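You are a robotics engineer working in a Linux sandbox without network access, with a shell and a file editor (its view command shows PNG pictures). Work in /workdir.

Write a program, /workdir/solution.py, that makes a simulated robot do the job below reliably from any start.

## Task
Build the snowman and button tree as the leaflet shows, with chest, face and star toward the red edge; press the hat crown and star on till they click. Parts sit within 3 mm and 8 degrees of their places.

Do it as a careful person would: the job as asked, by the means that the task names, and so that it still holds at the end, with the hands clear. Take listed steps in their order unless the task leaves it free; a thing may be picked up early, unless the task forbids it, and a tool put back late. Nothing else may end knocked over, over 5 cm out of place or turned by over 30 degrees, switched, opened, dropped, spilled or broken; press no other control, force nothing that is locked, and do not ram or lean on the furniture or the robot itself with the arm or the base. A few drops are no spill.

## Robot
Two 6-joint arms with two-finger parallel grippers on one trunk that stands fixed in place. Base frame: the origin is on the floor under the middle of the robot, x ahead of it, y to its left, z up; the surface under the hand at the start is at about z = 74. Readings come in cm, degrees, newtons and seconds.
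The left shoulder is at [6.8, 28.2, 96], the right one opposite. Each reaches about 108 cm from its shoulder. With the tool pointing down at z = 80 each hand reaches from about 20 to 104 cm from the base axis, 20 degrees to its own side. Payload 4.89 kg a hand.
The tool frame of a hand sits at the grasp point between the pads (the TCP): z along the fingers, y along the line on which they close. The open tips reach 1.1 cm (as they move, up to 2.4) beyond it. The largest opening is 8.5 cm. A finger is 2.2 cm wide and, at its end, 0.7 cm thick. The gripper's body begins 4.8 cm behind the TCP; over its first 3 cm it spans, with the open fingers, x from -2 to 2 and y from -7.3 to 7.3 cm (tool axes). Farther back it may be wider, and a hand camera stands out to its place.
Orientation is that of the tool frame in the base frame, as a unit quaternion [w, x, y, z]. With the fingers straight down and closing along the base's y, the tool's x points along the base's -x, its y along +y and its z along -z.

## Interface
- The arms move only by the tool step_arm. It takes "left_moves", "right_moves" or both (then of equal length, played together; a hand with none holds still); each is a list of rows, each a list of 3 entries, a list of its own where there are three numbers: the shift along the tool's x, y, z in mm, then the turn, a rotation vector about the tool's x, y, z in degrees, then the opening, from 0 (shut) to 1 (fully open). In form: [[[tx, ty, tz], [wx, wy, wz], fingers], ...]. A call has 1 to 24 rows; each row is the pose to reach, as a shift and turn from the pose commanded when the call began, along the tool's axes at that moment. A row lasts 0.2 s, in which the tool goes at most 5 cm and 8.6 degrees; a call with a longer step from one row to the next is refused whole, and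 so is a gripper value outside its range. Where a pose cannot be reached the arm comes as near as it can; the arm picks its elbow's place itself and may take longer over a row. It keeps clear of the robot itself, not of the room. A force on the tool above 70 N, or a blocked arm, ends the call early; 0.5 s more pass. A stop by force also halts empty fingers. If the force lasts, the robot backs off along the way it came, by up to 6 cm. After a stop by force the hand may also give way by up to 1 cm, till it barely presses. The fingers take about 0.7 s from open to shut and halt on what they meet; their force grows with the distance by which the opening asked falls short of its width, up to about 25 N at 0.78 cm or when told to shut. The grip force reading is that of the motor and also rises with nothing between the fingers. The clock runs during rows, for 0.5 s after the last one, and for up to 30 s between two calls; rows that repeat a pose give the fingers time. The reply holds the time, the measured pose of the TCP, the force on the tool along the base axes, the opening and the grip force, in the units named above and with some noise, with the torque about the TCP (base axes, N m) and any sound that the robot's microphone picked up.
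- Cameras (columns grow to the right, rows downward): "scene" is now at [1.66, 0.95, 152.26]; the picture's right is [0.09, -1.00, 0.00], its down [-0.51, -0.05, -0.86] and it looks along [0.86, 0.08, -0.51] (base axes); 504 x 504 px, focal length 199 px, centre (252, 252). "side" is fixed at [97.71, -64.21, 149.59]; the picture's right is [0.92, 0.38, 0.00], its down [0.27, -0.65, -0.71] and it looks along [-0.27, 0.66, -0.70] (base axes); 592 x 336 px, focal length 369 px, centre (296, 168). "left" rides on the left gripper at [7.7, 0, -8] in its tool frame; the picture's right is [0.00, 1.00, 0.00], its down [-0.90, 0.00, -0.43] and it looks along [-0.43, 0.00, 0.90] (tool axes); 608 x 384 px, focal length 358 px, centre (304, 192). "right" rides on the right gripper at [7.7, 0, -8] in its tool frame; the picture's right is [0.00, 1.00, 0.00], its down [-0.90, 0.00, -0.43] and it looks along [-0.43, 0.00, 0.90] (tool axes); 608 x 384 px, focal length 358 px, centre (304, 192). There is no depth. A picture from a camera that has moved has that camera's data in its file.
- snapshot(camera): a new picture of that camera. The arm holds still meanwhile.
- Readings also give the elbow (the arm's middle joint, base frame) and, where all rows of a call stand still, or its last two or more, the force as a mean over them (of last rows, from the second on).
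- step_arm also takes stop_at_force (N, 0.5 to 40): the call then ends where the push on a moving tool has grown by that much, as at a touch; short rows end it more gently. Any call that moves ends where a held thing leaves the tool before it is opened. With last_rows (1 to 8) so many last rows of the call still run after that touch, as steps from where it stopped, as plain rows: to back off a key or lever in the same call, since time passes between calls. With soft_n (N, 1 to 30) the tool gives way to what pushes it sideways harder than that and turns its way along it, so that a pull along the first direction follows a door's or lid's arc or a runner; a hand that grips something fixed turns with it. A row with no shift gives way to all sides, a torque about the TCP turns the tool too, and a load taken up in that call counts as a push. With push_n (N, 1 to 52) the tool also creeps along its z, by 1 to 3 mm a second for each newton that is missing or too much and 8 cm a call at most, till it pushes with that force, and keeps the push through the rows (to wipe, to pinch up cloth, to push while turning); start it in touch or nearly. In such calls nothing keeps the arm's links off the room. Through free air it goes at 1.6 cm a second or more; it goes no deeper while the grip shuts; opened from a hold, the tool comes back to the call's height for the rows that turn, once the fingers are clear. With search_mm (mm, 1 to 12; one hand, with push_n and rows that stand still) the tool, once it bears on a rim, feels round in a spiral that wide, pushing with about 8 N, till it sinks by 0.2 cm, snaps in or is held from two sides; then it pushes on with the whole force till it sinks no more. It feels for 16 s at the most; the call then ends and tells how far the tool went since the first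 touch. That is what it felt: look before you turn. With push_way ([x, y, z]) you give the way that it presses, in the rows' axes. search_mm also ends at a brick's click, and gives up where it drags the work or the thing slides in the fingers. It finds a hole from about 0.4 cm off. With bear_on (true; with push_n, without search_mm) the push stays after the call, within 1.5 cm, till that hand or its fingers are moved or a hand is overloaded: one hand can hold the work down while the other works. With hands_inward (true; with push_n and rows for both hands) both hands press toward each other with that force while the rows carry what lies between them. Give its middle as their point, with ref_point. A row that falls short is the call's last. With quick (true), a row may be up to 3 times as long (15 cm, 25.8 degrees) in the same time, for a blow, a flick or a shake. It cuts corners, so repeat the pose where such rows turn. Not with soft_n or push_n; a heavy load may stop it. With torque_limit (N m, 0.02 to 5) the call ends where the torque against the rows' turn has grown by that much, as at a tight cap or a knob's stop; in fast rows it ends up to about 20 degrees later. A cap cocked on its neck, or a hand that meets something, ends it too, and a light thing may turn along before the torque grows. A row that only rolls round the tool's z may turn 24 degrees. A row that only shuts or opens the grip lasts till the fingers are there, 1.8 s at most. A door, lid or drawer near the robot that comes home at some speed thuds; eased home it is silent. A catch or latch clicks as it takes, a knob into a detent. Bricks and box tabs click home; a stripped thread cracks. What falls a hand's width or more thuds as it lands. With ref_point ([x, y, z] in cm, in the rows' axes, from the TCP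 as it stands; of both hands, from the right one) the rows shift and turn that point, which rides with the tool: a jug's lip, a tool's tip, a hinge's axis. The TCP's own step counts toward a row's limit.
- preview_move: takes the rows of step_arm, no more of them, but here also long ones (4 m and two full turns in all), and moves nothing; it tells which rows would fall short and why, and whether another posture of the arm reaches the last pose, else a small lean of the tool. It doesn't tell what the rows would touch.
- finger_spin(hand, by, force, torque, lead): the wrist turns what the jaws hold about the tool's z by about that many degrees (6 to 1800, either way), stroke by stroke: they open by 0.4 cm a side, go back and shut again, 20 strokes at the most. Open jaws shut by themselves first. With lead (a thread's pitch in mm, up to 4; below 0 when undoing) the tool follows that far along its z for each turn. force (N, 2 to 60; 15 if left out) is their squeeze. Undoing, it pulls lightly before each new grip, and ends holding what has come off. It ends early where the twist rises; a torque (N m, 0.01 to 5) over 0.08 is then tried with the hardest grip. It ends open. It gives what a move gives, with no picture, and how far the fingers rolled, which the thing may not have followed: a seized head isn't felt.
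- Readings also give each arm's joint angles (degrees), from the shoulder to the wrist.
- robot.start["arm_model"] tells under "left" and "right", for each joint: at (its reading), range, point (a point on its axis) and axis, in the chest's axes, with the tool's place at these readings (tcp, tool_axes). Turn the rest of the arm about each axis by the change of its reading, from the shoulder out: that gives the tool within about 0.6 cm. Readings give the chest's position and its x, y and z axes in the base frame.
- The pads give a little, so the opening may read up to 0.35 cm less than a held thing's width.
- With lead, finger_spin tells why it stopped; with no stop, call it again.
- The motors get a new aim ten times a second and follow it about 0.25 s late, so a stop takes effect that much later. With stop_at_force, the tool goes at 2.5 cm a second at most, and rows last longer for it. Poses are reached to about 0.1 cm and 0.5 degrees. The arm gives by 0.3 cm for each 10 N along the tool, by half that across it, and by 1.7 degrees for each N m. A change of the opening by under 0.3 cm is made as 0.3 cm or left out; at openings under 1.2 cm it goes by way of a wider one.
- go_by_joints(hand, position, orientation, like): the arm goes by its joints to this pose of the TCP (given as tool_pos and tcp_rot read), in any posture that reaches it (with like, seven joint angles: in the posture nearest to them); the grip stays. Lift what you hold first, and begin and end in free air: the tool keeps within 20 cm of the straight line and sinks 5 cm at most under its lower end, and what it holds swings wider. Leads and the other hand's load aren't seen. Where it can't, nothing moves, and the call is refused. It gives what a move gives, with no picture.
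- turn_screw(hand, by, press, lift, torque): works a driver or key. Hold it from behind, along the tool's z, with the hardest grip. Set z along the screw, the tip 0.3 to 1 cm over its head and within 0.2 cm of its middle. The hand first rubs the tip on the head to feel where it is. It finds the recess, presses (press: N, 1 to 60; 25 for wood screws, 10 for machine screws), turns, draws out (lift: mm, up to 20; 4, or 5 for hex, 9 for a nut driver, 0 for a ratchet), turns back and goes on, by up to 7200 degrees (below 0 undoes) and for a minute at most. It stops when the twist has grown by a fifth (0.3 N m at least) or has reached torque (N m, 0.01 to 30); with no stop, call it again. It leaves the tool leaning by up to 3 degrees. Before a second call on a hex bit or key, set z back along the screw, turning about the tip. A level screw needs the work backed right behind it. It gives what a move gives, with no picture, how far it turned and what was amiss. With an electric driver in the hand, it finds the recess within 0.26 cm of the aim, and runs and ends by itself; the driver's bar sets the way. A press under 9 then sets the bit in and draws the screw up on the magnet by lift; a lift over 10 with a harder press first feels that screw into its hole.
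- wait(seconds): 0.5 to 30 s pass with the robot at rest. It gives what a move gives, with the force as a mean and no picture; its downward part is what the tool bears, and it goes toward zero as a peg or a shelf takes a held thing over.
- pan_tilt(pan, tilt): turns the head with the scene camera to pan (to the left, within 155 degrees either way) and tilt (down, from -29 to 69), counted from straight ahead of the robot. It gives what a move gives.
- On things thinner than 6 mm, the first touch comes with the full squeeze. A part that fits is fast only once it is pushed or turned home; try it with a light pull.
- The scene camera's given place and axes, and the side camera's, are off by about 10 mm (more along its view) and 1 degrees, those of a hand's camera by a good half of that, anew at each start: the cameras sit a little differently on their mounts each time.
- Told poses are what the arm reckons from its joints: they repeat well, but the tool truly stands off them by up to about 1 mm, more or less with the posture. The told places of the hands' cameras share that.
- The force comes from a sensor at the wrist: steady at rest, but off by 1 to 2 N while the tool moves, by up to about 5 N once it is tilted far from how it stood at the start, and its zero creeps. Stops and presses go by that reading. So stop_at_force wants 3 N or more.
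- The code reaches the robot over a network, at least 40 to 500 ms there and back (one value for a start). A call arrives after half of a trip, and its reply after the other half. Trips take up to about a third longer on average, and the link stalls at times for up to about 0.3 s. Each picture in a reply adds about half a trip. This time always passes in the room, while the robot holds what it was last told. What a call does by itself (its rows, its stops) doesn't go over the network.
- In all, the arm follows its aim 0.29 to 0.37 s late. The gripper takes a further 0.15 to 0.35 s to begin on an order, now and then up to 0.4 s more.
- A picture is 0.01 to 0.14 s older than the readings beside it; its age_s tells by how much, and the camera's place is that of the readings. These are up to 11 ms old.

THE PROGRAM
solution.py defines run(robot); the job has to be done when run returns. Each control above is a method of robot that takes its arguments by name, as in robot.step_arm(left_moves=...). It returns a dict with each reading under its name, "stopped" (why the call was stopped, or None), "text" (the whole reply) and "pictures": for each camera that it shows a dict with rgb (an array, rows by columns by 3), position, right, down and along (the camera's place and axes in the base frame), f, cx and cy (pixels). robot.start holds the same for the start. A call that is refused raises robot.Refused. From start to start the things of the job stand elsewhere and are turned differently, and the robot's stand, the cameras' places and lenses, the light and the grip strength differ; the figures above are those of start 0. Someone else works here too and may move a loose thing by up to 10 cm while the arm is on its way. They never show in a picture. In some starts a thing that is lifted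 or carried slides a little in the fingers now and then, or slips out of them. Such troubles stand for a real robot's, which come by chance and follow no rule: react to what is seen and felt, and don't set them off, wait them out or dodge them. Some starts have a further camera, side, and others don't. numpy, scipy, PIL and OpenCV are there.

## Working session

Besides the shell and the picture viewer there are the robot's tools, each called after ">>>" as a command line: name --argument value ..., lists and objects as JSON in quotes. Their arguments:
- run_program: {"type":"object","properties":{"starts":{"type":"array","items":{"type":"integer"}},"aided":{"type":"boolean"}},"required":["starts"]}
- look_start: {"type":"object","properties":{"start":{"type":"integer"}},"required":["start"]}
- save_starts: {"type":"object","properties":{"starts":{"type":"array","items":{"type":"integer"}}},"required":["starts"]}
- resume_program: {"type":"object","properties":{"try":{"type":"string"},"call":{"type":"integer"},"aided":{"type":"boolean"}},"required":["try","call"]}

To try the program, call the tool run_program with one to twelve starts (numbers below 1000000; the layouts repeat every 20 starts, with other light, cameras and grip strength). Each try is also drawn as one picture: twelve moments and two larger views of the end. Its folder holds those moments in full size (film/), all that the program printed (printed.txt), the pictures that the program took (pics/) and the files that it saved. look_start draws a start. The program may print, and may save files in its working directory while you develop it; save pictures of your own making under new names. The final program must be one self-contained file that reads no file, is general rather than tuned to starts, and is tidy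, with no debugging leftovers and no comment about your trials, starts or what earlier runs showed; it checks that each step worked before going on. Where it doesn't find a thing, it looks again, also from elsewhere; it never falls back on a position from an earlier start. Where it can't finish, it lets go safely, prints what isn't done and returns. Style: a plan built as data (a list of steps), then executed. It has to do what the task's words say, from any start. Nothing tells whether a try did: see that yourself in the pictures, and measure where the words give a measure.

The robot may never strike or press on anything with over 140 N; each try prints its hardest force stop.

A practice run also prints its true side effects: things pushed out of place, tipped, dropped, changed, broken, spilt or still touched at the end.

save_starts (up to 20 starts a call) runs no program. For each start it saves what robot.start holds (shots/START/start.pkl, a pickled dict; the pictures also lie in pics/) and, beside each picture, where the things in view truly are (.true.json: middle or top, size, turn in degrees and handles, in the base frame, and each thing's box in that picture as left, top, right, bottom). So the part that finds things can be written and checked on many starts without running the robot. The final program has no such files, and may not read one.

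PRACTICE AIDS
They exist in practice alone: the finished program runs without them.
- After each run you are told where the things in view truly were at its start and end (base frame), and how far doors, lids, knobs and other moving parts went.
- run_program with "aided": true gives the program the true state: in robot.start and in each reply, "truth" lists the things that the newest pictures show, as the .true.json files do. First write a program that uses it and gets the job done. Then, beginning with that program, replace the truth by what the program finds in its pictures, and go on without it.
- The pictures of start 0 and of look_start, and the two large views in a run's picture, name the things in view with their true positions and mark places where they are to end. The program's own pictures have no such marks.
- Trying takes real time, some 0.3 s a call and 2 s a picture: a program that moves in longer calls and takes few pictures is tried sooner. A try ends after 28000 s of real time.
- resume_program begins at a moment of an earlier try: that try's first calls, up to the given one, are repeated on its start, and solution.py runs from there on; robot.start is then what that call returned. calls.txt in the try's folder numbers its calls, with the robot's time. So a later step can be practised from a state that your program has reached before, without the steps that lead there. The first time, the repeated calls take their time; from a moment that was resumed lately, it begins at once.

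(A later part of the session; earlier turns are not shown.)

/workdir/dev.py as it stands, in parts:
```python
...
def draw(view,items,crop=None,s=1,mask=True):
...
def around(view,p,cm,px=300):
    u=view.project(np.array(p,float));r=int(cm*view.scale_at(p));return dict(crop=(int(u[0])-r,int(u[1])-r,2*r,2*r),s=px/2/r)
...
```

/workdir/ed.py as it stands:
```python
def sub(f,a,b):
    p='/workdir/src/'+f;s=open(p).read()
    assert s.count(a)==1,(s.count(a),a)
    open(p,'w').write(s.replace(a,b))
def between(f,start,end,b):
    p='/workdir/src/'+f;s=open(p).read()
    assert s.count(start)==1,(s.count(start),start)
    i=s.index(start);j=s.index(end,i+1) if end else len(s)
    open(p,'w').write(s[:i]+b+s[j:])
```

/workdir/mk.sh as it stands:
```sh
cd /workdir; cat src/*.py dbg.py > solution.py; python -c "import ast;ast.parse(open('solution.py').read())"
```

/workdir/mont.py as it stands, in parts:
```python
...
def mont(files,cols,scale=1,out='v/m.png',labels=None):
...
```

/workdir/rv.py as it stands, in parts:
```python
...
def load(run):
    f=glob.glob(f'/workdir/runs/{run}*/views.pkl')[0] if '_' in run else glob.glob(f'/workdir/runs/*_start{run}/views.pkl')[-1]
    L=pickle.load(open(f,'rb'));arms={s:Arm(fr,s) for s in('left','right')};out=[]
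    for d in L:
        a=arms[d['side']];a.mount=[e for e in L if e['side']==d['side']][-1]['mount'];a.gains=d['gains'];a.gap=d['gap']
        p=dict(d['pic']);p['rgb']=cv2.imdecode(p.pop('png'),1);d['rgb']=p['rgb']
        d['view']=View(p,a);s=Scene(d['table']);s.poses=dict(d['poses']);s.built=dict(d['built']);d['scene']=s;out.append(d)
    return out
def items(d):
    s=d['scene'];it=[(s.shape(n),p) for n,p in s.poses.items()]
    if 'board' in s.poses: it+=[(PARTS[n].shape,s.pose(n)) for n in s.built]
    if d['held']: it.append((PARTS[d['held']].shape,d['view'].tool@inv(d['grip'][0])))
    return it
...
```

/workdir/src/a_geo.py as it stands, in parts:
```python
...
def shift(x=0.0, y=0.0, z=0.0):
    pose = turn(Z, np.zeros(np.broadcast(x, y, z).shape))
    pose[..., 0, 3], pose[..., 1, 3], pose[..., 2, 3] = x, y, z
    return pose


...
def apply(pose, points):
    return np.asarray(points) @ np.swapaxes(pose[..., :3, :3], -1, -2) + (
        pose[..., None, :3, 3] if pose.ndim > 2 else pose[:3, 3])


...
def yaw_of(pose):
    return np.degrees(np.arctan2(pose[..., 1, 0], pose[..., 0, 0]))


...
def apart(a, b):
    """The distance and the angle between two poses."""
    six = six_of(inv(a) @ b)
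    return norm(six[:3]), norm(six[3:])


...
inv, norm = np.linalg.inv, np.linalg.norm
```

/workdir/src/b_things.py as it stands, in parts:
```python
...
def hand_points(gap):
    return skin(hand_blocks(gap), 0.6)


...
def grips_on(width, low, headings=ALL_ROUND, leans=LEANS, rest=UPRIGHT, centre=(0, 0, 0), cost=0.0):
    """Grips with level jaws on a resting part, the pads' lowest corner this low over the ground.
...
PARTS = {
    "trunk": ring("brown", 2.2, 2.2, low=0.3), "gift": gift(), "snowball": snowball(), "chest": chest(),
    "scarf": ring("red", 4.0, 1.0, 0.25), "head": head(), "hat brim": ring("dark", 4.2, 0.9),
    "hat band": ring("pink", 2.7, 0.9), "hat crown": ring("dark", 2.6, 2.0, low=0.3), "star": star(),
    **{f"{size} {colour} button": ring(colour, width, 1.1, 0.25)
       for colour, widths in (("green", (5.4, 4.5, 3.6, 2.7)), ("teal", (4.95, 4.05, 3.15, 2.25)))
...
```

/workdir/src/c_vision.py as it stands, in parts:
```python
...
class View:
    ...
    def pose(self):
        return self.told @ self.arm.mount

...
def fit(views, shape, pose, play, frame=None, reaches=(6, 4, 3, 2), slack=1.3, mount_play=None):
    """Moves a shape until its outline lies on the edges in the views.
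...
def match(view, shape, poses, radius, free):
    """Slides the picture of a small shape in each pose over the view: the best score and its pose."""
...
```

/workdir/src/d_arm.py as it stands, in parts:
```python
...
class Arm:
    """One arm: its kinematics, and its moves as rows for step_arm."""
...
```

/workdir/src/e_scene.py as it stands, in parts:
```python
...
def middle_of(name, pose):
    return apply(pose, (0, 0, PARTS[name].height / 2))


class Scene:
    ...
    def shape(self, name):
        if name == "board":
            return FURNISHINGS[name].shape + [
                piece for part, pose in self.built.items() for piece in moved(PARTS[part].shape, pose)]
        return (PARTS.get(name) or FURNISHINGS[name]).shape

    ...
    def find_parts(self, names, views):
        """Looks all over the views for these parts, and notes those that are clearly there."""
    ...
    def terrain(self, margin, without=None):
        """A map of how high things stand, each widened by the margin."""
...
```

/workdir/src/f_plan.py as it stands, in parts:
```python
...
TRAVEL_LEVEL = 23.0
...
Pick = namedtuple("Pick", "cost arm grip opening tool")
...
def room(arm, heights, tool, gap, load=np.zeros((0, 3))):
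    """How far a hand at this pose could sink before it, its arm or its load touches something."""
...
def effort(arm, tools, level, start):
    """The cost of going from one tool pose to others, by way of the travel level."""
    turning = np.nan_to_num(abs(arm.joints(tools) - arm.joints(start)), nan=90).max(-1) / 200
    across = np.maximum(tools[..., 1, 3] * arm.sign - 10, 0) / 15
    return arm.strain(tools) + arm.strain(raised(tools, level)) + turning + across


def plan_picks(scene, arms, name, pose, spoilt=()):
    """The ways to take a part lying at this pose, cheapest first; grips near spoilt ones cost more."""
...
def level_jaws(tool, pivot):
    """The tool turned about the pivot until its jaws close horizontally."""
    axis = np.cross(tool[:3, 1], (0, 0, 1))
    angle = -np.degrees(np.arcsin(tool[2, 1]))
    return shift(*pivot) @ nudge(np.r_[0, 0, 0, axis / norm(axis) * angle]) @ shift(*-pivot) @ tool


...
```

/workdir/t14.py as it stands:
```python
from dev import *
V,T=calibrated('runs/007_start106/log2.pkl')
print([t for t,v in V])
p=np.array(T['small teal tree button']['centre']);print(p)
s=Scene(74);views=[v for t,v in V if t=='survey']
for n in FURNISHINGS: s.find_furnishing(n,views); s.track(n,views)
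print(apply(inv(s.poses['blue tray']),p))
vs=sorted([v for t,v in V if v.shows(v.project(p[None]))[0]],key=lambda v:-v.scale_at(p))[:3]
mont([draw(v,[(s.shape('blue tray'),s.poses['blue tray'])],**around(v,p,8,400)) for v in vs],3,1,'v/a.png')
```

```bash
cd /workdir; cat >> t14.py <<'EOF'
name='small teal button';s.poses['board']=s.poses['board'];s.find_parts(list(PARTS),views);pose=s.poses[name];print(apply(inv(s.poses['blue tray']),pose[:3,3]),yaw_of(s.poses['blue tray']))
tight=s.terrain(0,name);a=Arm(fr,'left')
for lean in (0,22,33,42,52):
    r=[min(room(a,tight,pose@g.tool,2.25+sp) for sp in(0,.8)) for g in grips_on(2.25,.15,range(0,360,5),{lean:0})];k=np.argsort(r)[::-1][:4];print(lean,k*5,np.array(r)[k])
EOF
python t14.py | tail -7
```

```text
[ 12.95 -10.41   1.  ]
[ 12.86 -10.41   0.5 ] -0.20548314578737606
0 [355 350 345 340] [-0.6 -0.6 -0.6 -0.6]
22 [ 10 355 345 350] [-0.   -0.05 -0.05 -0.05]
33 [  5 165 170  10] [-0.06 -0.06 -0.06 -0.06]
42 [175 170   5  10] [-0.12 -0.12 -0.12 -0.12]
52 [155 150 170 175] [-0.14 -0.17 -0.2  -0.2 ]
```

View /workdir/v/a.png

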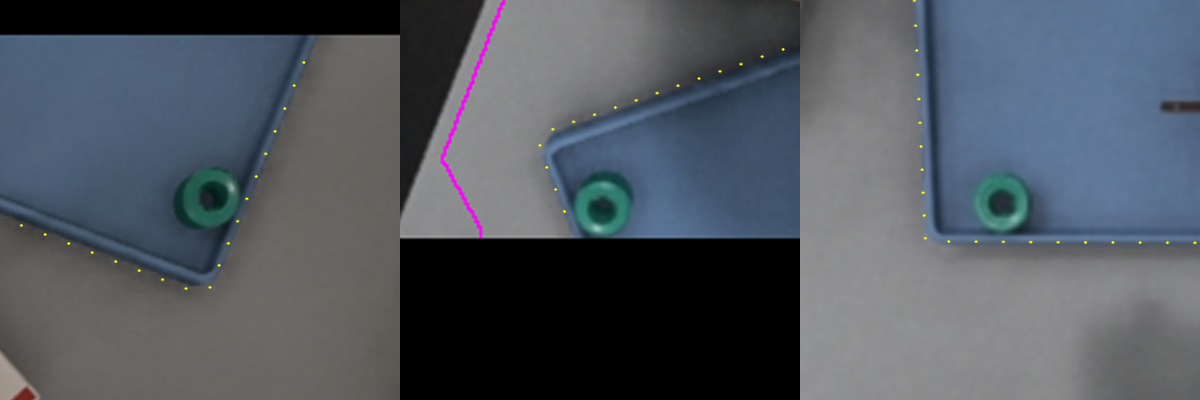

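```bash
cd /workdir; cat > e2.py <<'EOF'
from ed import *
between('f_plan.py','def plan_picks(','def level_jaws','''def plan_picks(scene, arms, name, pose, spoilt=()):
    """The ways to take a part lying at this pose; grips that are tight, high or near spoilt ones cost more."""
    grips, level = PARTS[name].grips, scene.table + TRAVEL_LEVEL
    tools = pose @ np.array([grip.tool for grip in grips])
    heights = np.concatenate([apply(pose, piece.points)[:, 2] for piece in PARTS[name].shape])
    highest_hold = heights.min() + 0.45 * np.ptp(heights)
    wide, tight = scene.terrain(0.5, name), scene.terrain(0, name)
    picks = []
    for arm in arms:
        for grip, tool, cost in zip(grips, tools, effort(arm, tools, level, arm.aim)):
            if not np.isfinite(cost) or abs(tool[2, 1]) > 0.15 or tool[2, 2] > -0.45:
                continue
            tool = level_jaws(tool, middle_of(name, pose))
            cost += grip.cost + sum(2 for other in spoilt if apart(other, tool)[1] < 25)
            spare_height = highest_hold - apply(tool, hand_points(round(grip.width, 1)))[:, 2].min()
            ways = []
            for terrain, spare, extra in ((wide, 1.6, 0), (tight, 1.6, 0.8), (tight, 0.8, 1.5)):
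                lift = max(0.1 - min(room(arm, terrain, tool, gap) for gap in (grip.width + spare, grip.width)), 0)
                if lift <= max(spare_height, 0):
                    higher = grip._replace(tool=inv(pose) @ shift(z=lift) @ pose @ grip.tool)
                    ways.append(Pick(cost + extra + 5 * lift, arm, higher, grip.width + spare, shift(z=lift) @ tool))
                if lift == 0:
                    break
            picks += sorted(ways, key=lambda pick: pick.cost)[:1]
    return sorted(picks, key=lambda pick: pick.cost)


''')
EOF
python e2.py; sh mk.sh; python t11.py | cut -c1-1200 | sed 's/ [0-9.]*s |/ |/g' | grep -o "small tea.*"
```

```text
small tea l c0.8 h70 l33 ->h66 c0.1 s0.0 | star r c0.8 h-128 l45 ->h186 c0.5 s0.0 0.0s
small tea l c0.8 h-120 l33 ->h-148 c0.1 s0.0 | star r c0.8 h-225 l46 ->h-78 c0.8 s0.0 0.1s
small tea l c0.8 h80 l33 ->h69 c0.1 s0.0 | star r c0.7 h159 l-50 ->h219 c0.2 s0.0 0.1s
small tea l c3.1 h20 l33 ->h-7 c0.1 s0.0 | star r c1.4 h-264 l45 ->h-27 c0.9 s0.0 0.1s
small tea l c1.0 h-250 l33 ->h-261 c0.1 s0.0 0.5s
```

>>> run_program --starts '[200,203,206,209]'

```text
start 200: the program ran to its end; ended at 1638 s after 791 calls; force stops 0; side effects: none; picture: runs/010_start200/film.png
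truly, at the start (base frame, cm): snow board middle [82.3, -0.4, 82.6], turned -176.0 degrees; large snowball middle [74.5, 29.8, 76.7], turned -90.0 degrees; snowman chest middle [83.7, 29.8, 76.3], turned -90.0 degrees; scarf ring middle [65.3, 38.3, 75.0], turned -90.0 degrees; snowman head middle [64.6, 21.3, 76.0], turned -90.0 degrees; hat brim middle [74.5, 21.3, 74.9], turned -90.0 degrees; hat band middle [85.3, 37.7, 74.9], turned -47.0 degrees; tree trunk middle [74.5, -15.7, 75.6], turned -90.0 degrees; widest green tree button middle [74.5, -24.2, 75.0], turned -90.0 degrees; widest teal tree button middle [65.3, -15.7, 75.0], turned -90.0 degrees; large green tree button middle [84.2, -28.1, 75.0], turned -119.0 degrees; large teal tree button middle [65.3, -32.7, 75.0], turned -90.0 degrees; medium green tree button middle [90.9, -18.1, 74.5], turned -116.0 degrees; medium teal tree button middle [74.5, -32.7, 75.0], turned -90.0 degrees; small green tree button middle [65.3, -24.2, 75.0], turned -90.0 degrees; small teal tree button middle [85.9, 18.5, 75.0], turned 20.0 degrees
truly, at the end (base frame, cm): snow board middle [82.3, -0.4, 82.6], turned -176.0 degrees; large snowball middle [87.9, -1.2, 78.2], turned -76.0 degrees; snowman chest middle [88.0, -1.3, 82.2], turned -176.0 degrees; scarf ring middle [88.0, -1.3, 84.6], turned -166.0 degrees; snowman head middle [87.9, -0.7, 86.6], turned -176.0 degrees; hat brim middle [87.9, -1.3, 88.5], turned -76.0 degrees; hat band middle [88.0, -1.3, 89.4], turned -53.0 degrees; tree trunk middle [76.7, -2.1, 77.1], turned -85.0 degrees; widest green tree button middle [74.5, -24.2, 75.0], turned -90.0 degrees; widest teal tree button middle [65.3, -15.7, 75.0], turned -90.0 degrees; large green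 tree button middle [84.2, -28.1, 75.0], turned -119.0 degrees; large teal tree button middle [65.3, -32.7, 75.0], turned -90.0 degrees; medium green tree button middle [90.9, -18.1, 74.5], turned -116.0 degrees; medium teal tree button middle [74.5, -32.7, 75.0], turned -90.0 degrees; small green tree button middle [65.3, -24.2, 75.0], turned -90.0 degrees; small teal tree button middle [85.9, 18.5, 75.0], turned 20.0 degrees
hat crown: the hat crown does not sit as it should; trying again (t 409.0 call 198)
hat crown: the hat crown is nowhere to be seen; trying again (t 631.0 call 310)
hat crown: the hat crown is nowhere to be seen; trying again (t 757.6 call 370)
hat crown: the hat crown is nowhere to be seen; trying again (t 883.8 call 430)
hat crown: the hat crown is nowhere to be seen; trying again (t 1009.4 call 490)
hat crown: the hat crown is nowhere to be seen; trying again (t 1133.8 call 550)
hat crown: the hat crown is nowhere to be seen; trying again (t 1259.0 call 610)
hat crown: the hat crown is nowhere to be seen; trying again (t 1383.1 call 670)
hat crown: the hat crown is nowhere to be seen; trying again (t 1506.8 call 730)
hat crown: the hat crown is nowhere to be seen; trying again (t 1632.5 call 790)
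Stopped because the hat crown is not in its place. Not in place: hat crown, widest green button, widest teal button, large green button, large teal button, medium green button, medium teal button, small green button, small teal button, star. (t 1632.5 call 790)

start 203: the program ran to its end; ended at 1656 s after 851 calls; force stops 0; side effects: none; picture: runs/010_start203/film.png
truly, at the start (base frame, cm): snow board middle [73.9, 2.5, 82.6], turned 133.0 degrees; large snowball middle [74.2, 31.0, 76.7], turned -90.0 degrees; snowman chest middle [83.4, 31.0, 76.3], turned -90.0 degrees; scarf ring middle [65.0, 39.5, 75.0], turned -90.0 degrees; snowman head middle [64.3, 22.5, 76.0], turned -90.0 degrees; hat brim middle [74.1, 22.5, 74.9], turned -90.0 degrees; hat band middle [83.4, 39.5, 74.9], turned -90.0 degrees; tree trunk middle [73.2, -18.8, 75.6], turned -98.0 degrees; widest green tree button middle [72.0, -27.2, 75.0], turned -98.0 degrees; widest teal tree button middle [64.0, -17.6, 75.0], turned -98.0 degrees; large green tree button middle [102.7, -22.3, 74.5], turned -46.0 degrees; large teal tree button middle [61.8, -34.4, 75.0], turned -98.0 degrees; medium green tree button middle [94.7, -9.1, 74.5], turned 176.0 degrees; medium teal tree button middle [70.9, -35.7, 75.0], turned -98.0 degrees; small green tree button middle [62.9, -26.0, 75.0], turned -98.0 degrees; small teal tree button middle [88.8, 14.8, 74.5], turned 113.0 degrees
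truly, at the end (base frame, cm): snow board middle [74.3, 2.8, 82.6], turned 130.0 degrees; large snowball middle [77.0, -2.2, 78.2], turned -86.0 degrees; snowman chest middle [77.0, -2.2, 82.2], turned 130.0 degrees; scarf ring middle [77.0, -2.2, 84.6], turned -99.0 degrees; snowman head middle [77.6, -1.8, 86.6], turned 131.0 degrees; hat brim middle [77.1, -2.2, 88.5], turned -128.0 degrees; hat band middle [77.1, -2.2, 89.4], turned -147.0 degrees; tree trunk middle [69.8, 6.3, 77.1], turned -67.0 degrees; widest green tree button middle [69.8, 6.3, 78.7], turned -67.0 degrees; widest teal tree button middle [69.8, 6.3, 79.8], turned -76.0 degrees; large green tree button middle [69.8, 6.3, 80.9], turned 6.0 degrees; large teal tree button middle [69.8, 6.3, 82.0], turned -88.0 degrees; medium green tree button middle [69.8, 6.3, 83.1], turned -143.0 degrees; medium teal tree button middle [69.8, 6.3, 84.2], turned -55.0 degrees; small green tree button middle [69.8, 6.3, 85.3], turned -82.0 degrees; small teal tree button middle [69.8, 6.3, 86.4], turned 74.0 degrees
large green button: the large green button is no longer under the fingers; trying again (t 467.0 call 232)
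star: the star does not sit as it should; trying again (t 761.3 call 372)
star: the star is nowhere to be seen; trying again (t 867.4 call 426)
star: the star is nowhere to be seen; trying again (t 966.0 call 479)
star: the star is nowhere to be seen; trying again (t 1063.6 call 532)
star: the star is nowhere to be seen; trying again (t 1161.6 call 585)
star: the star is nowhere to be seen; trying again (t 1259.8 call 638)
star: the star is nowhere to be seen; trying again (t 1357.7 call 691)
star: the star is nowhere to be seen; trying again (t 1454.7 call 744)
star: the star is nowhere to be seen; trying again (t 1552.8 call 797)
star: the star is nowhere to be seen; trying again (t 1650.8 call 850)
Stopped because the star is not in its place. Not in place: star. (t 1650.8 call 850)

start 206: the program ran to its end; ended at 849 s after 469 calls; force stops 0; side effects: none; picture: runs/010_start206/film.png
truly, at the start (base frame, cm): snow board middle [59.5, 3.4, 82.6], turned 63.0 degrees; large snowball middle [59.5, 29.8, 76.7], turned -90.0 degrees; snowman chest middle [68.7, 29.8, 76.3], turned -90.0 degrees; scarf ring middle [50.3, 38.3, 75.0], turned -90.0 degrees; snowman head middle [49.7, 21.3, 76.0], turned -90.0 degrees; hat brim middle [59.5, 21.3, 74.9], turned -90.0 degrees; hat band middle [69.8, 39.6, 74.9], turned 40.0 degrees; tree trunk middle [59.2, -16.3, 75.6], turned -92.0 degrees; widest green tree button middle [59.0, -24.8, 75.0], turned -92.0 degrees; widest teal tree button middle [50.0, -16.0, 75.0], turned -92.0 degrees; large green tree button middle [76.2, -16.7, 74.5], turned -81.0 degrees; large teal tree button middle [49.5, -33.0, 75.0], turned -92.0 degrees; medium green tree button middle [68.1, -25.1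, 75.0], turned -92.0 degrees; medium teal tree button middle [58.7, -33.3, 75.0], turned -92.0 degrees; small green tree button middle [49.8, -24.5, 75.0], turned -92.0 degrees; small teal tree button middle [72.4, 19.4, 75.0], turned -161.0 degrees
truly, at the end (base frame, cm): snow board middle [58.6, 3.3, 82.6], turned 68.0 degrees; large snowball middle [55.5, -1.5, 78.2], turned -112.0 degrees; snowman chest middle [55.5, -1.5, 82.2], turned 69.0 degrees; scarf ring middle [55.5, -1.5, 84.6], turned -125.0 degrees; snowman head middle [56.1, -1.7, 86.6], turned 67.0 degrees; hat brim middle [55.5, -1.5, 88.5], turned -112.0 degrees; hat band middle [55.4, -1.5, 89.4], turned -23.0 degrees; tree trunk middle [59.7, 8.8, 77.1], turned -77.0 degrees; widest green tree button middle [59.6, 8.9, 78.7], turned -51.0 degrees; widest teal tree button middle [59.7, 8.9, 79.8], turned -64.0 degrees; large green tree button middle [59.7, 8.9, 80.9], turned -54.0 degrees; large teal tree button middle [59.7, 8.9, 82.0], turned -33.0 degrees; medium green tree button middle [59.7, 8.9, 83.1], turned -54.0 degrees; medium teal tree button middle [59.7, 8.8, 84.2], turned -45.0 degrees; small green tree button middle [59.6, 8.8, 85.3], turned -43.0 degrees; small teal tree button middle [59.6, 8.9, 86.4], turned 147.0 degrees
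gift: the gift stuck 0.9 cm above its place; trying again (t 134.8 call 73)
gift: the gift stuck 1.0 cm above its place; trying again (t 142.2 call 79)
hat crown: the hat crown stuck 0.8 cm above its place; trying again (t 388.6 call 214)
hat crown: the hat crown stuck 1.0 cm above its place; trying again (t 395.0 call 220)
hat crown: the hat crown stuck 0.9 cm above its place; trying again (t 421.8 call 237)
hat crown: the hat crown stuck 0.7 cm above its place; trying again (t 428.3 call 243)
hat crown: the hat crown stuck 0.9 cm above its place; trying again (t 461.2 call 262)
hat crown: the hat crown stuck 0.6 cm above its place; trying again (t 467.7 call 268)
hat crown: the hat crown stuck 0.7 cm above its place; trying again (t 503.7 call 287)
star: the star stuck 1.3 cm above its place; trying again (t 775.8 call 437)
star: the star stuck 1.3 cm above its place; trying again (t 793.0 call 446)
The snowman and the tree are built. (t 843.3 call 468)

start 209: the program ran to its end; ended at 363 s after 196 calls; force stops 0; side effects: none; picture: runs/010_start209/film.png
truly, at the start (base frame, cm): snow board middle [62.3, -1.5, 82.6], turned 8.0 degrees; large snowball middle [65.0, 28.0, 76.7], turned -89.0 degrees; snowman chest middle [74.7, 26.2, 76.3], turned 9.0 degrees; scarf ring middle [55.6, 36.3, 75.0], turned -89.0 degrees; snowman head middle [55.3, 19.3, 76.0], turned -89.0 degrees; hat brim middle [65.1, 19.5, 74.9], turned -89.0 degrees; hat band middle [77.4, 34.1, 74.9], turned 96.0 degrees; tree trunk middle [63.5, -24.4, 75.6], turned -92.0 degrees; widest green tree button middle [63.3, -32.9, 75.0], turned -92.0 degrees; widest teal tree button middle [54.3, -24.1, 75.0], turned -92.0 degrees; large green tree button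 middle [72.7, -24.6, 75.0], turned -92.0 degrees; large teal tree button middle [53.9, -41.1, 75.0], turned -92.0 degrees; medium green tree button middle [81.6, -22.1, 74.5], turned 178.0 degrees; medium teal tree button middle [63.1, -41.4, 75.0], turned -92.0 degrees; small green tree button middle [54.1, -32.6, 75.0], turned -92.0 degrees; small teal tree button middle [74.3, 19.6, 75.0], turned -89.0 degrees
truly, at the end (base frame, cm): snow board middle [62.4, -1.6, 82.6], turned 9.0 degrees; large snowball middle [56.8, -1.3, 78.2], turned -106.0 degrees; snowman chest middle [56.8, -1.3, 82.2], turned 9.0 degrees; scarf ring middle [55.6, 36.3, 75.0], turned -89.0 degrees; snowman head middle [55.3, 19.3, 76.0], turned -89.0 degrees; hat brim middle [65.1, 19.5, 74.9], turned -89.0 degrees; hat band middle [77.4, 34.1, 74.9], turned 96.0 degrees; tree trunk middle [67.8, 0.5, 77.1], turned -45.0 degrees; widest green tree button middle [63.3, -32.9, 75.0], turned -92.0 degrees; widest teal tree button middle [54.3, -24.1, 75.0], turned -92.0 degrees; large green tree button middle [72.7, -24.6, 75.0], turned -92.0 degrees; large teal tree button middle [53.9, -41.1, 75.0], turned -92.0 degrees; medium green tree button middle [81.6, -22.1, 74.5], turned 178.0 degrees; medium teal tree button middle [63.1, -41.4, 75.0], turned -92.0 degrees; small green tree button middle [54.1, -32.6, 75.0], turned -92.0 degrees; small teal tree button middle [74.3, 19.6, 75.0], turned -89.0 degrees
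 call 46)
snowball: the snowball stuck 13.6 cm above its place; trying again (t 175.8 call 97)
snowball: the snowball stuck 13.7 cm above its place; trying again (t 182.3 call 103)
snowball: the snowball stuck 13.6 cm above its place; trying again (t 211.6 call 120)
snowball: the snowball stuck 13.6 cm above its place; trying again (t 218.1 call 126)
snowball: the snowball stuck 13.5 cm above its place; trying again (t 247.5 call 143)
snowball: the snowball stuck 13.5 cm above its place; trying again (t 254.0 call 149)
scarf: the left arm stopped: stopped in row 13 (left hand): the arm was blocked (forearm on something outside); the commanded pose is now the measured one; trying again (t 329.0 call 186)
scarf: the left arm stopped: stopped in row 6 (left hand): the arm was blocked; the commanded pose is now the measured one; trying again (t 332.4 call 187)
scarf: the left arm stopped: stopped in row 7 (left hand): the arm was blocked; the commanded pose is now the measured one; trying again (t 335.7 call 188)
scarf: the left arm stopped: stopped in row 6 (left hand): the arm was blocked (forearm on something outside); the commanded pose is now the measured one; trying again (t 339.0 call 189)
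scarf: the left arm stopped: stopped in row 6 (left hand): the arm was blocked (forearm on something outside); the commanded pose is now the measured one; trying again (t 342.4 call 190)
scarf: the left arm stopped: stopped in row 6 (left hand): the arm was blocked; the commanded pose is now the measured one; trying again (t 345.7 call 191)
scarf: the left arm stopped: stopped in row 6 (left hand): the arm was blocked (forearm on something outside); the commanded pose is now the measured one; trying again (t 349.0 call 192)
scarf: the left arm stopped: stopped in row 6 (left hand): the arm was blocked; the commanded pose is now the measured one; trying again (t 352.4 call 193)
scarf: the left arm stopped: stopped in row 7 (left hand): the arm was blocked; the commanded pose is now the measured one; trying again (t 355.8 call 194)
scarf: the left arm stopped: stopped in row 7 (left hand): the arm was blocked; the commanded pose is now the measured one; trying again (t 359.4 call 195)
Stopped because the scarf is not in its place. Not in place: scarf, head, hat brim, hat band, hat crown, widest green button, widest teal button, large green button, large teal button, medium green button, medium teal button, small green button, small teal button, star. (t 359.4 call 195)
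```

```bash
cd /workdir; grep -v "track\|^    [a-z ]* \[((" runs/010_start200/dbg.txt | sed 's/[()]//g' | sed -n '1,200p' | cut -c1-170 | awk 'NR>8' | grep -n "" | sed -n '1,80p' | cut -d: -f2-
```

```text
   place trunk heading -116.0 lean 33.0 short 0 cost 0.1
   down None left 0.03 depth 12.4 [0.6 1.6 0.1] 
   verify trunk 0.94 33 [-0.07 -0.01  0.14  0.    0.    0.  ]
gift 117.7
   sight gift 0.9 [74.47 38.26 74.43] -0.1 0.0 [-0.02 -0.13  0.01]
   take gift left cost 0.1 heading -0.0 lean 33.0 2.6 4.2
   pregrip 0.84 178 [ 0.01 -0.01  0.  ]
   gap 2.6 [-1.  -1.5  0.5]
   in hand gift 0.83, 148, [ 0.09,  0.01,  0.02,  0.  , -0.  , -0.3 ] 0.83, 147, [ 0.05,  0.02,  0.12,  0.  ,  1.57, -0.37]
   place gift heading -266.0 lean 33.0 short 0 cost 0.1
   down None left 0.07 depth 1.3 [0.2 1.4 1.5] 
   verify gift 0.92 93 [-0.04  0.03  0.21  0.    0.   -0.  ]
snowball 151.7
   sight snowball 0.96 [74.45 29.71 74.43] 0.0 0.0 [ 0.01 -0.11  0.01]
   take snowball left cost 0.1 heading 90.0 lean 33.0 5.4 7.0
   pregrip 0.91 116 [0.03 0.03 0.  ]
   gap 5.39 [-0.4  1.2  1.7]
   in hand snowball 0.61, 91, [ 0.02, -0.1 , -0.01,  0.  , -0.  ,  0.  ] 0.76, 93, [ 0.06, -0.07, -0.22,  0.  , -0.66,  0.  ]
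   place snowball heading -256.0 lean 33.0 short 1.09 cost 0.6
   down None left 0.01 depth 14.11 [0.1 1.7 1.4] 
   verify snowball 0.84 66 [-0.    0.    0.11  0.    0.    0.  ]
chest 184.7
   sight chest 0.94 [83.69 29.76 74.43] 89.9 0.0 [0.02 0.02 0.01]
   take chest left cost 0.1 heading -90.0 lean 33.0 4.5 6.1
   pregrip 0.96 164 [-0.04 -0.05 -0.  ]
   gap 4.49 [ 0.2 -1.4 -0.8]
   in hand chest 0.93, 157, [ 0.02,  0.  ,  0.03,  0.  , -0.  , -0.04] 0.9, 157, [-0.  ,  0.01,  0.13,  0.  ,  0.94, -0.04]
   place chest heading -176.0 lean 33.0 short 0.22 cost 0.2
   down None left 0.04 depth 10.58 [0.6 1.7 0.7] 
   verify chest 0.91 110 [-0.17  0.11  0.58  0.    0.   -0.49]
   verify chest 0.81 108 [-0.    0.09 -0.19  0.    0.   -0.51]
scarf 223.5
   sight scarf 0.95 [65.27 38.25 74.42] 0.0 0.0 [ 0.02 -0.14  0.  ]
   take scarf left cost 0.1 heading -110.0 lean 33.0 4.0 5.6
   pregrip 1.0 101 [-0.02 -0.01  0.02]
   gap 4.0 [ 0.1 -0.6 -0.5]
   in hand scarf 1.0, 87, [-0.02,  0.  ,  0.07,  0.  , -0.  ,  0.  ] 1.0, 88, [-0.02,  0.  ,  0.13, -0.  , -1.15,  0.  ]
   place scarf heading -186.0 lean 33.0 short 0.03 cost 0.1
   down None left 0.06 depth 7.07 [0.7 1.6 1.2] 
   verify scarf 1.0 59 [0.08 0.01 0.02 0.   0.   0.  ]
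head 252.3
   sight head 0.9 [65.28 21.23 74.43] -90.1 0.0 [0.08 0.01 0.01]
   take head left cost 0.2 heading -168.0 lean 33.0 3.6 5.2
   pregrip 0.94 104 [-0.05 -0.03 -0.  ]
   gap 3.52 [0.8 1.3 0.7]
   in hand head 0.83, 105, [ 0.  , -0.01,  0.02,  0.  , -0.  ,  0.39] 0.86, 103, [-0.01,  0.  ,  0.15,  0.  ,  2.57,  0.3 ]
   place head heading -254.0 lean 33.0 short 0 cost 0.0
   down None left 0.01 depth 6.1 [0.  1.3 1.7] 
   verify head 0.95 66 [-0.01  0.06 -0.16  0.    0.   -0.13]
hat brim 286.2
   sight hat brim 0.95 [74.46 21.24 74.43] 0.0 0.0 [ 0.03 -0.04  0.01]
   take hat brim left cost 0.0 heading 90.0 lean 33.0 4.2 5.800000000000001
   pregrip 0.94 108 [-0.01  0.01  0.02]
   gap 4.2 [-0.7  1.7  1.7]
   in hand hat brim 1.0, 88, [ 0.1 , -0.  ,  0.05, -0.  , -0.  ,  0.  ] 0.99, 88, [ 0.07,  0.01,  0.19, -0.  , -0.41,  0.  ]
   place hat brim heading -256.0 lean 33.0 short 0 cost 0.0
   down None left 0.04 depth 3.1 [0.1 1.8 1.5] 
   verify hat brim 1.0 63 [ 0.03 -0.07  0.19  0.    0.    0.  ]
hat band 312.0
   sight hat band 0.93 [85.26 37.58 74.42] 0.0 0.0 [-0.03 -0.15 -0.  ]
   take hat band left cost 0.0 heading -220.0 lean 33.0 2.7 4.300000000000001
   pregrip 1.0 68 [-0.05  0.07  0.01]
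   gap 2.68 [0.2 1.8 1.3]
   in hand hat band 0.98, 54, [ 0.06,  0.01,  0.02,  0.  , -0.  ,  0.  ] 1.0, 53, [ 0.04,  0.01,  0.19, -0.  , -0.74,  0.  ]
   place hat band heading -226.0 lean 33.0 short 0 cost 0.0
   down None left 0.02 depth 2.2 [0.4 2.1 1.4] 
   verify hat band 1.0 41 [ 0.06 -0.08  0.33  0.    0.   -0.  ]
   verify hat band 1.0 41 [ 0.06 -0.08  0.39  0.    0.    0.  ]
   verify hat band 1.0 40 [ 0.06 -0.1   0.12  0.    0.   -0.  ]
hat crown 359.2
   sight hat crown 0.78 [65.19 29.66 74.42] 0.0 0.0 [-0.07 -0.19  0.  ]
   take hat crown left cost 0.1 heading 80.0 lean 33.0 2.6 4.2
   pregrip 1.0 65 [0.01 0.1  0.01]
   gap 2.55 [-0.3  1.1  1.6]
   in hand hat crown 1.0, 50, [ 0.16,  0.01,  0.02, -0.  ,  0.  , -0.  ] 1.0, 50, [ 0.14,  0.01,  0.18, -0.  , -0.02, -0.  ]
   place hat crown heading -256.0 lean 33.0 short 0 cost 0.0
   down None left 0.2 depth 1.3 [-0.4  1.7  5. ] 
    heard: snap t 382.6 call 187
   press 14 None 0.08 [-1.1  1.6 16.6] heard: snap
   verify hat crown 0.61 41 [ 0.02 -0.26  0.43  0.    0.    0.  ]
```

```bash
cd /workdir; cat > lg.py <<'EOF'
import sys,glob,re
run=sys.argv[1]
f=glob.glob(f'/workdir/runs/{run}*/dbg.txt')[0] if '_' in run else sorted(glob.glob(f'/workdir/runs/*_start{run}/dbg.txt'))[-1]
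want=sys.argv[2].split(',') if len(sys.argv)>2 else None
lim=int(sys.argv[3]) if len(sys.argv)>3 else 1500
secs=[['setup','']]
for l in open(f):
    l=l.rstrip()
    if re.match(r'^[a-z ]+ [0-9.]+$',l): secs.append([l,'']);continue
    name=secs[-1][0].rsplit(' ',1)[0]
    l=re.sub(r'[(),]','',l).replace(name+' ','').replace('track board','tb').replace('heading','h').replace('lean','l')
    l=re.sub(r'(\.\d\d)\d+',r'\1',l);l=re.sub(r'\.0?(?=[\s\]]|$)','',l);l=re.sub(r'-0(?=[\s\]]|$)','0',l);l=re.sub(r'(?<![\d])0\.','.',l);l=re.sub(r'\s+',' ',l).replace('[ ','[').replace(' ]',']').strip()
    secs[-1][1]+=l+' | '
for n,t in secs:
    if want is None or any(w in n for w in want): print('#',n,t[:lim])
EOF
python lg.py 206 setup,trunk,gift,snowball,crown,star 1700; python lg.py 209 setup,trunk,snowball 1500
```

```text
# setup board [.35 .91 1984 .18 .47 1947 .07 .41 2074] | blue tray [.7 .86 409 .29 .63 395 .22 .56 324] | tan tray [.42 .89 451 .2 .65 453 .13 .53 452] | leaflet [.14 .95 91 .03 .47 124 .05 .72 89] | mount left [-.2 .52 -.36 -.26 .99 .42] .96 2406 [59.49 3.27 74.01] 63 | mount right [.09 .35 -.49 -.32 -.41 .13] .98 2377 [59.44 3.38 73.95] 63 | tb .98 1910 [-.05 -.05 -.11] | track blue tray .92 401 [.71 .57 -.43] | track tan tray .89 439 [.5 -.07 -.26] | track leaflet .93 87 [.91 .31 -.57] | 
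# trunk 70.0 sight .84 [59.15 -16.3 74.48] 0 0 [-.02 .25 0] | take right cost 0 h -80 l 33 2.2 3.80 | pregrip 1 54 [.01 -.08 0] | gap 2.16 [0 .4 1.3] | in hand 1 38 [.09 -.01 .01 0 0 0] .97 38 [.05 -.01 .3 0 -.55 0] | tb .99 138 [0 .01 .01] | place h -67 l 33 short 0 cost .1 | down None left .07 depth 12.4 [.3 .3 1] | tb .97 366 [.02 .02 .01] | verify .9 31 [-.03 -.04 0 0 0 0] | 
# gift 110.8 sight .87 [59.45 38.19 74.48] .3 0 [-.01 -.14 0] | take left cost .1 h 0 l 33 2.6 4.2 | pregrip .9 177 [.06 0 .01] | gap 2.59 [-.6 -.3 1.3] | in hand .87 149 [.15 -.06 .02 0 0 -.57] .84 149 [.17 -.06 .04 0 -1.49 -.47] | tb 1 154 [-.08 -.04 0] | place h -26 l 33 short 0 cost .2 | down stopped in row 6 left hand: the force on the tool changed by as much as was asked; the commanded pose now lies on the row's line as far along as the tool got left .93 depth 1.3 [-.1 -.8 .8] | gift: the stuck .9 cm above its place; trying again | in hand .84 149 [0 -.01 .01 0 0 0] .84 148 [.02 -.01 .03 0 -1.11 .07] | tb 1 152 [-.04 -.01 -.1] | place h -26 l 33 short 0 cost .2 | down stopped in row 6 left hand: the force on the tool changed by as much as was asked; the commanded pose now lies on the row's line as far along as the tool got left .99 depth 1.3 [.2 -.9 .2] | gift: the stuck 1 cm above its place; trying again | put down [63.4 36.6 74.5] 0 0 0 | sight .89 [63.21 36.63 74.48] .3 0 [-.14 -.01 .01] | take left cost .8 h -270 l 22 2.6 4.2 | pregrip .88 177 [.01 .03 0] | gap 2.59 [-.4 -.7 .7] | in hand .75 148 [.01 -.07 .01 0 0 -.29] .87 146 [.07 -.06 -.15 0 2.7 .07] | tb 1 340 [0 .06 .03] | place h -27 l 22 short 0 cost .1 | down stopped in row 7 left hand: the force on the tool changed by as much as was asked; the commanded pose now lies on the row's line as far along as the tool got left .29 depth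 1.3 [.1 -.4 2.6] | tb .97 340 [-.03 .01 .08] | verify .91 92 [.04 .06 -.08 0 0 .2] | 
# snowball 178.8 sight .83 [59.44 29.67 74.49] 0 0 [-.03 -.11 .01] | take left cost .1 h -10 l 33 5.4 7 | pregrip .89 115 [.08 -.01 0] | gap 5.28 [.2 -1 1.5] | in hand .87 87 [.14 -.07 .04 0 0 0] .88 85 [.11 -.06 .15 0 .83 0] | tb 1 123 [.04 -.03 -.09] | place h -37 l 33 short 1.15 cost .7 | down None left .01 depth 14.05 [1 -.9 1.4] | tb .96 317 [.01 0 .08] | verify .91 67 [-.03 .05 .2 0 0 0] | 
# hat crown 362.0 sight .69 [50.32 29.73 74.48] 0 0 [0 -.03 0] | sight .84 [50.25 29.77 74.48] 0 0 [-.08 0 0] | take left cost .2 h -220 l 33 2.6 4.2 | pregrip 1 64 [.01 .04 .01] | gap 2.56 [-.4 -1.8 2] | in hand 1 49 [-.02 -.05 .02 0 0 0] 1 49 [-.02 -.06 .19 0 -.06 0] | tb .97 183 [.03 -.01 -.11] | place h -245 l 33 short 0 cost 0 | down stopped in row 7 left hand: the force on the tool changed by as much as was asked; the commanded pose now lies on the row's line as far along as the tool got left .77 depth 1.3 [-.2 -2 .3] | hat crown: the stuck .8 cm above its place; trying again | in hand 1 49 [.01 0 .03 0 0 0] 1 49 [-.01 -.01 .17 0 .2 0] | tb .98 183 [-.04 .09 .45] | place h -245 l 33 short 0 cost 0 | down stopped in row 6 left hand: the force on the tool changed by as much as was asked; the commanded pose now lies on the row's line as far along as the tool got left .96 depth 1.3 [-.1 -1 .1] | hat crown: the stuck 1 cm above its place; trying again | put down [57.4 26.1 74.5] 0 0 0 | sight .78 [57.39 26.07 74.48] 0 0 [.04 -.06 0] | take left cost .1 h -260 l 33 2.6 4.2 | pregrip 1 65 [-.02 .08 .01] | gap 2.56 [-1.3 -1.1 1.5] | in hand .96 50 [.11 -.03 .02 0 0 0] 1 49 [.1 -.05 .18 0 -.04 0] | tb .99 150 [-.06 .11 .82] | place h 66 l 33 short 0 cost 0 | down stopped in row 6 left hand: the force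 on the tool changed by as much as was asked; the commanded pose now lies on the row's line as far along as the tool got left .9 depth 1.3 [.4 .5 .6] | hat crown: the stuck .9 cm above its place; trying again | in hand 1 50 [0 -.01 .03 0 0 0] 1 49 [0 -.01 .16 0 -.73 0] | tb .98 132 [-.01 0 -.04] | place h 56 l 33 short 0 cost 0 | down stopped in row 7 left hand: the force on the tool changed by as
# star 739.5 sight .89 [68.99 -31.79 75.53] -173.5 94.9 [.11 .06 -.01] | take right cost 1.1 h -264 l 45 4 5.6 | pregrip .94 102 [-.04 .01 -.02] | gap 4.04 [.5 -.2 1.4] | in hand .89 135 [-.4 .1 -.06 0 0 -2.47] .9 136 [-.43 .09 -.07 0 -1.36 -.36] | tb .93 17 [.03 -.08 -.09] | in hand .9 134 [.02 -.02 .01 0 0 .1] .97 137 [-.05 -.02 .2 0 2.43 -.05] | tb .98 106 [.01 .01 .17] | place h -22 l -50 short 0 cost 1.7 | down stopped in row 6 right hand: the force on the tool changed by as much as was asked; the commanded pose now lies on the row's line as far along as the tool got left 1.34 depth 1.4 [-.3 -.5 2.2] | star: the stuck 1.3 cm above its place; trying again | in hand .86 133 [-.03 -.07 -.03 0 0 5.72] .88 135 [-.05 -.06 -.03 0 -.79 5.71] | tb .98 17 [.05 -.13 -.12] | in hand .98 134 [-.01 -.06 0 0 0 .09] .98 136 [-.05 -.05 .07 0 4.24 .1] | tb 1 104 [.02 .03 0] | place h -28 l -50 short 0 cost 1.1 | down stopped in row 6 right hand: the force on the tool changed by as much as was asked; the commanded pose now lies on the row's line as far along as the tool got left 1.27 depth 1.4 [.5 -.9 1.5] | star: the stuck 1.3 cm above its place; trying again | put down [58.6 -18.9 74.5] -120 0 0 | sight .74 [58.79 -19.09 74.48] 57.6 0 [.21 -.22 0] | take right cost .9 h 148 l -40 4 5.6 | pregrip .82 115 [.1 -.05 -.01] | gap 4 [.3 .6 .5] | in hand .94 131 [-.23 .02 .02 0 0 -.06] .94 129 [-.87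 .01 -.3 0 -5.73 8.02] | tb .83 91 [.07 .03 -.27] | place h 158 l -40 short 0 cost 0 | down stopped in row 7 right hand: the force on the tool changed by as much as was asked; the commanded pose now lies on the row's line as far along as the tool got left .27 depth 1.4 [1 .9 2.3] | heard: snap t 834.2 call 463
# setup board [.24 .71 2005 .16 .47 2061 .08 .46 651] | blue tray [.75 .91 455 .26 .59 440 .25 .59 490] | tan tray [.41 .88 351 .13 .49 370 .15 .57 306] | leaflet [.16 .99 95 .04 .48 219 .04 .48 216] | mount left [.03 .25 -.06 .03 .9 -.13] .93 2301 [62.45 -1.55 73.93] 8.4 | mount right [.02 .41 -.37 .4 -.27 -.78] .98 2486 [62.37 -1.55 73.99] 8.4 | tb .99 1905 [.02 .01 .01] | track blue tray .97 447 [.19 .71 .18] | track tan tray .97 347 [.21 -.18 .54] | track leaflet .92 90 [.04 .69 .02] | 
# trunk 63.5 sight .92 [63.65 -24.36 74.46] 0 0 [.03 -.02 0] | take right cost .1 h -130 l 33 2.2 3.80 | pregrip .22 55 [-.1 -.37 0] | trunk: the is no longer under the fingers; trying again | sight 0 [63.3 -20.69 74.46] 0 0 [-.35 3.67 0] | sight 0 [62.22 -22.2 74.46] 0 0 [-1.43 2.16 0] | tb 1 185 [-.04 .05 .04] | track blue tray 0 0 [0 0 0] | track tan tray 1 77 [-.03 .05 .03] | sight .9 [69.3 -30.19 74.46] 0 0 [-.01 .08 0] | take right cost .1 h -170 l 33 2.2 3.80 | pregrip .95 55 [-.07 -.05 .01] | gap 2.16 [-1.4 .3 0] | in hand 1 40 [.19 .01 .01 0 0 0] 1 40 [.18 .01 .16 0 -.81 0] | tb .99 131 [.02 -.07 -.07] | place h -121 l 33 short 0 cost .1 | down None left .07 depth 12.4 [-1.3 .8 0] | tb .97 350 [-.03 .01 -.14] | verify .95 31 [.04 -.02 -.06 0 0 0] | 
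# snowball 153.8 sight .93 [65 27.97 74.47] 0 0 [-.09 -.05 .01] | take left cost 0 h -40 l 33 5.4 7 | pregrip .76 117 [.01 -.01 0] | gap 5.37 [-1.5 -.3 2.4] | in hand .83 90 [-.03 -.03 .03 0 0 0] .83 90 [-.03 -.03 .06 0 -.28 0] | tb 1 116 [-.02 -.02 .25] | place h -41 l 33 short 1.09 cost .7 | down stopped in row 6 left hand: the force on the tool changed by as much as was asked; the commanded pose now lies on the row's line as far along as the tool got left 13.6 depth 14.11 [-1.2 -.1 -.1] | snowball: the stuck 13.6 cm above its place; trying again | in hand .75 90 [0 0 .01 0 0 0] .75 90 [-.01 0 .03 0 -.25 0] | tb 1 104 [.04 -.03 -.08] | place h -41 l 33 short 1.11 cost .7 | down stopped in row 6 left hand: the force on the tool changed by as much as was asked; the commanded pose now lies on the row's line as far along as the tool got left 13.75 depth 14.09 [-2.1 -.2 1.3] | snowball: the stuck 13.7 cm above its place; trying again | put down [70 33.1 74.5] 0 0 0 | sight .96 [70.13 33.17 74.47] 0 0 [.12 .07 .01] | take left cost .1 h -10 l 33 5.4 7 | pregrip 1 117 [.03 -.02 .01] | gap 5.28 [0 .3 .7] | in hand .75 87 [-.06 -.03 .03 0 0 0] .76 87 [-.07 -.03 .08 0 -.21 0] | tb .98 124 [0 .02 .25] | place h -41 l 33 short 1.13 cost .7 | down stopped in row 6 left hand: the force on the tool changed by as much as was asked; the commanded pose now lies on the row's line as far along as the tool got left 13.59 depth 14.07 [-2.5 -.7 -.3] | snowball: the stuck 13.6 cm above its place; trying again | in
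```

```bash
cd /workdir; cat > t15.py <<'EOF'
from rv import *
ims=[];lab=[]
for r,tags in (('209',['snowball']),('206',['gift','hat crown'])):
    L=load(r)
    for t in tags:
        ks=[k for k,d in enumerate(L) if d['tag']=='stuck '+t][0]
        for k in (ks-1,ks):
            d=L[k];ims.append(draw(d['view'],items(d)));lab.append(f"{r} {k} {d['tag']}")
mont(ims,2,1,'v/a.png',lab)
EOF
python t15.py
```

```text
(no output)
```

View /workdir/v/a.png

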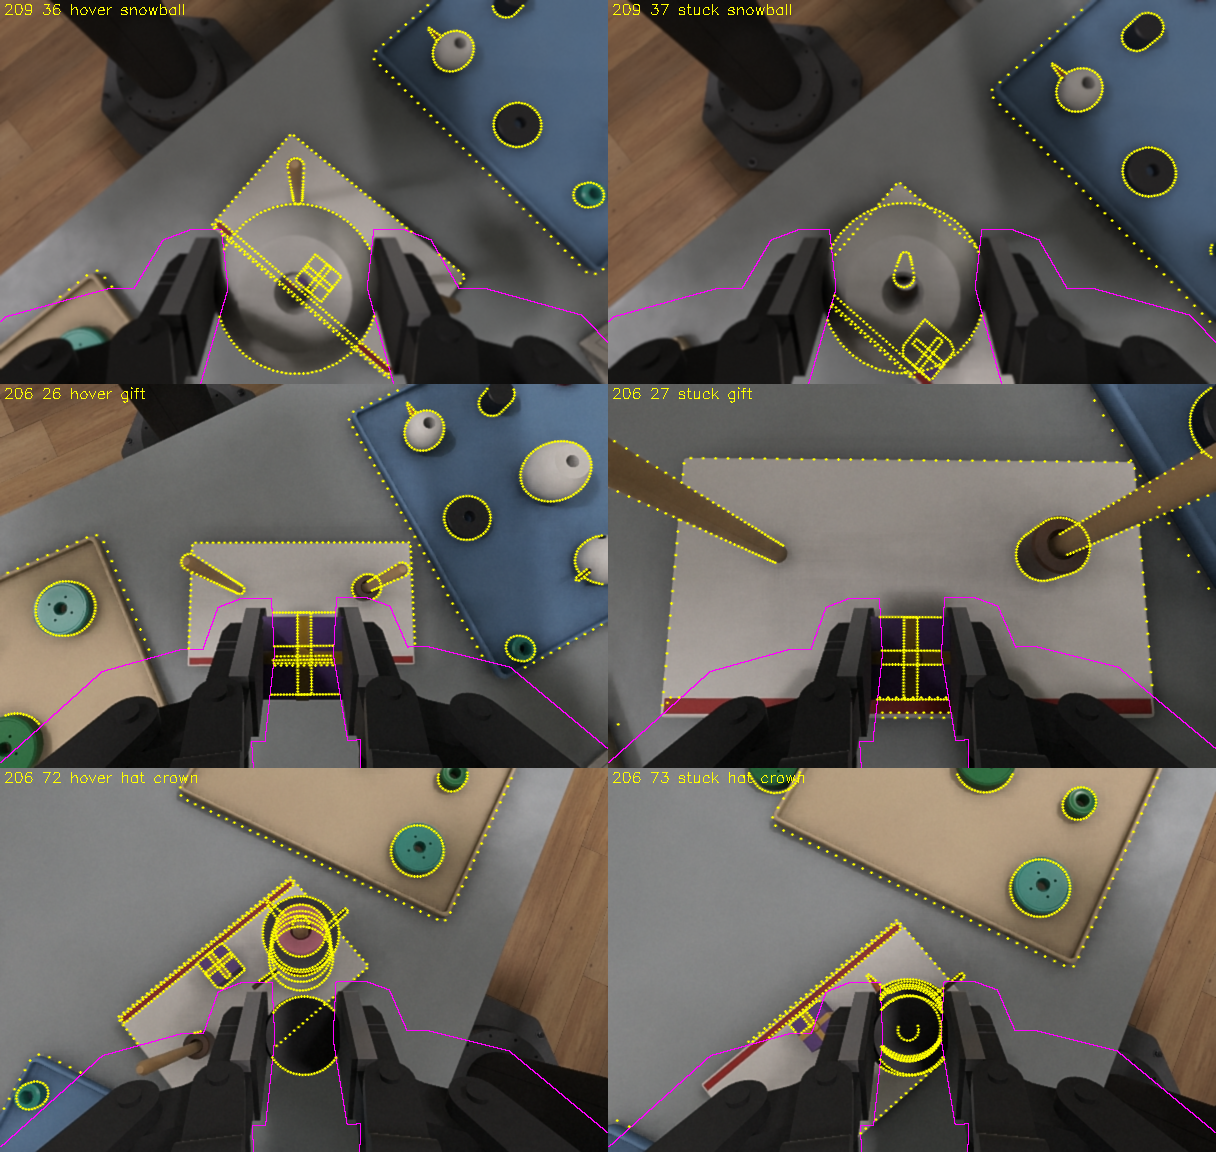

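```bash
cd /workdir; cat > t16.py <<'EOF'
from rv import *
ims=[];lab=[]
for r,tags in (('209',['hover snowball','stuck snowball']),('206',['hover hat crown','hover snowball']),('200',['hover hat crown','hover snowball'])):
    L=load(r)
    for t in tags:
        k=[k for k,d in enumerate(L) if d['tag']==t][0]
        d=L[k];s=L[k+1]['scene'];v=d['view'];B=s.poses['board']
        if 'hover' in t: fit_=fit([v],s.shape('board'),d['scene'].poses['board'],[1,1,0,0,0,3],reaches=(10,6,4,3,2));B=fit_.pose
        else: B=d['scene'].poses['board']
        tip=apply(B,(-5.6,1.2,17.2))
        ims.append(draw(v,[([BOARD[2]],B)],mask=False,**around(v,tip,1.6,400)));lab.append(f"{r} {k} {d['tag']}")
mont(ims,3,1,'v/a.png',lab)
EOF
python t16.py
```

```text
(no output)
```

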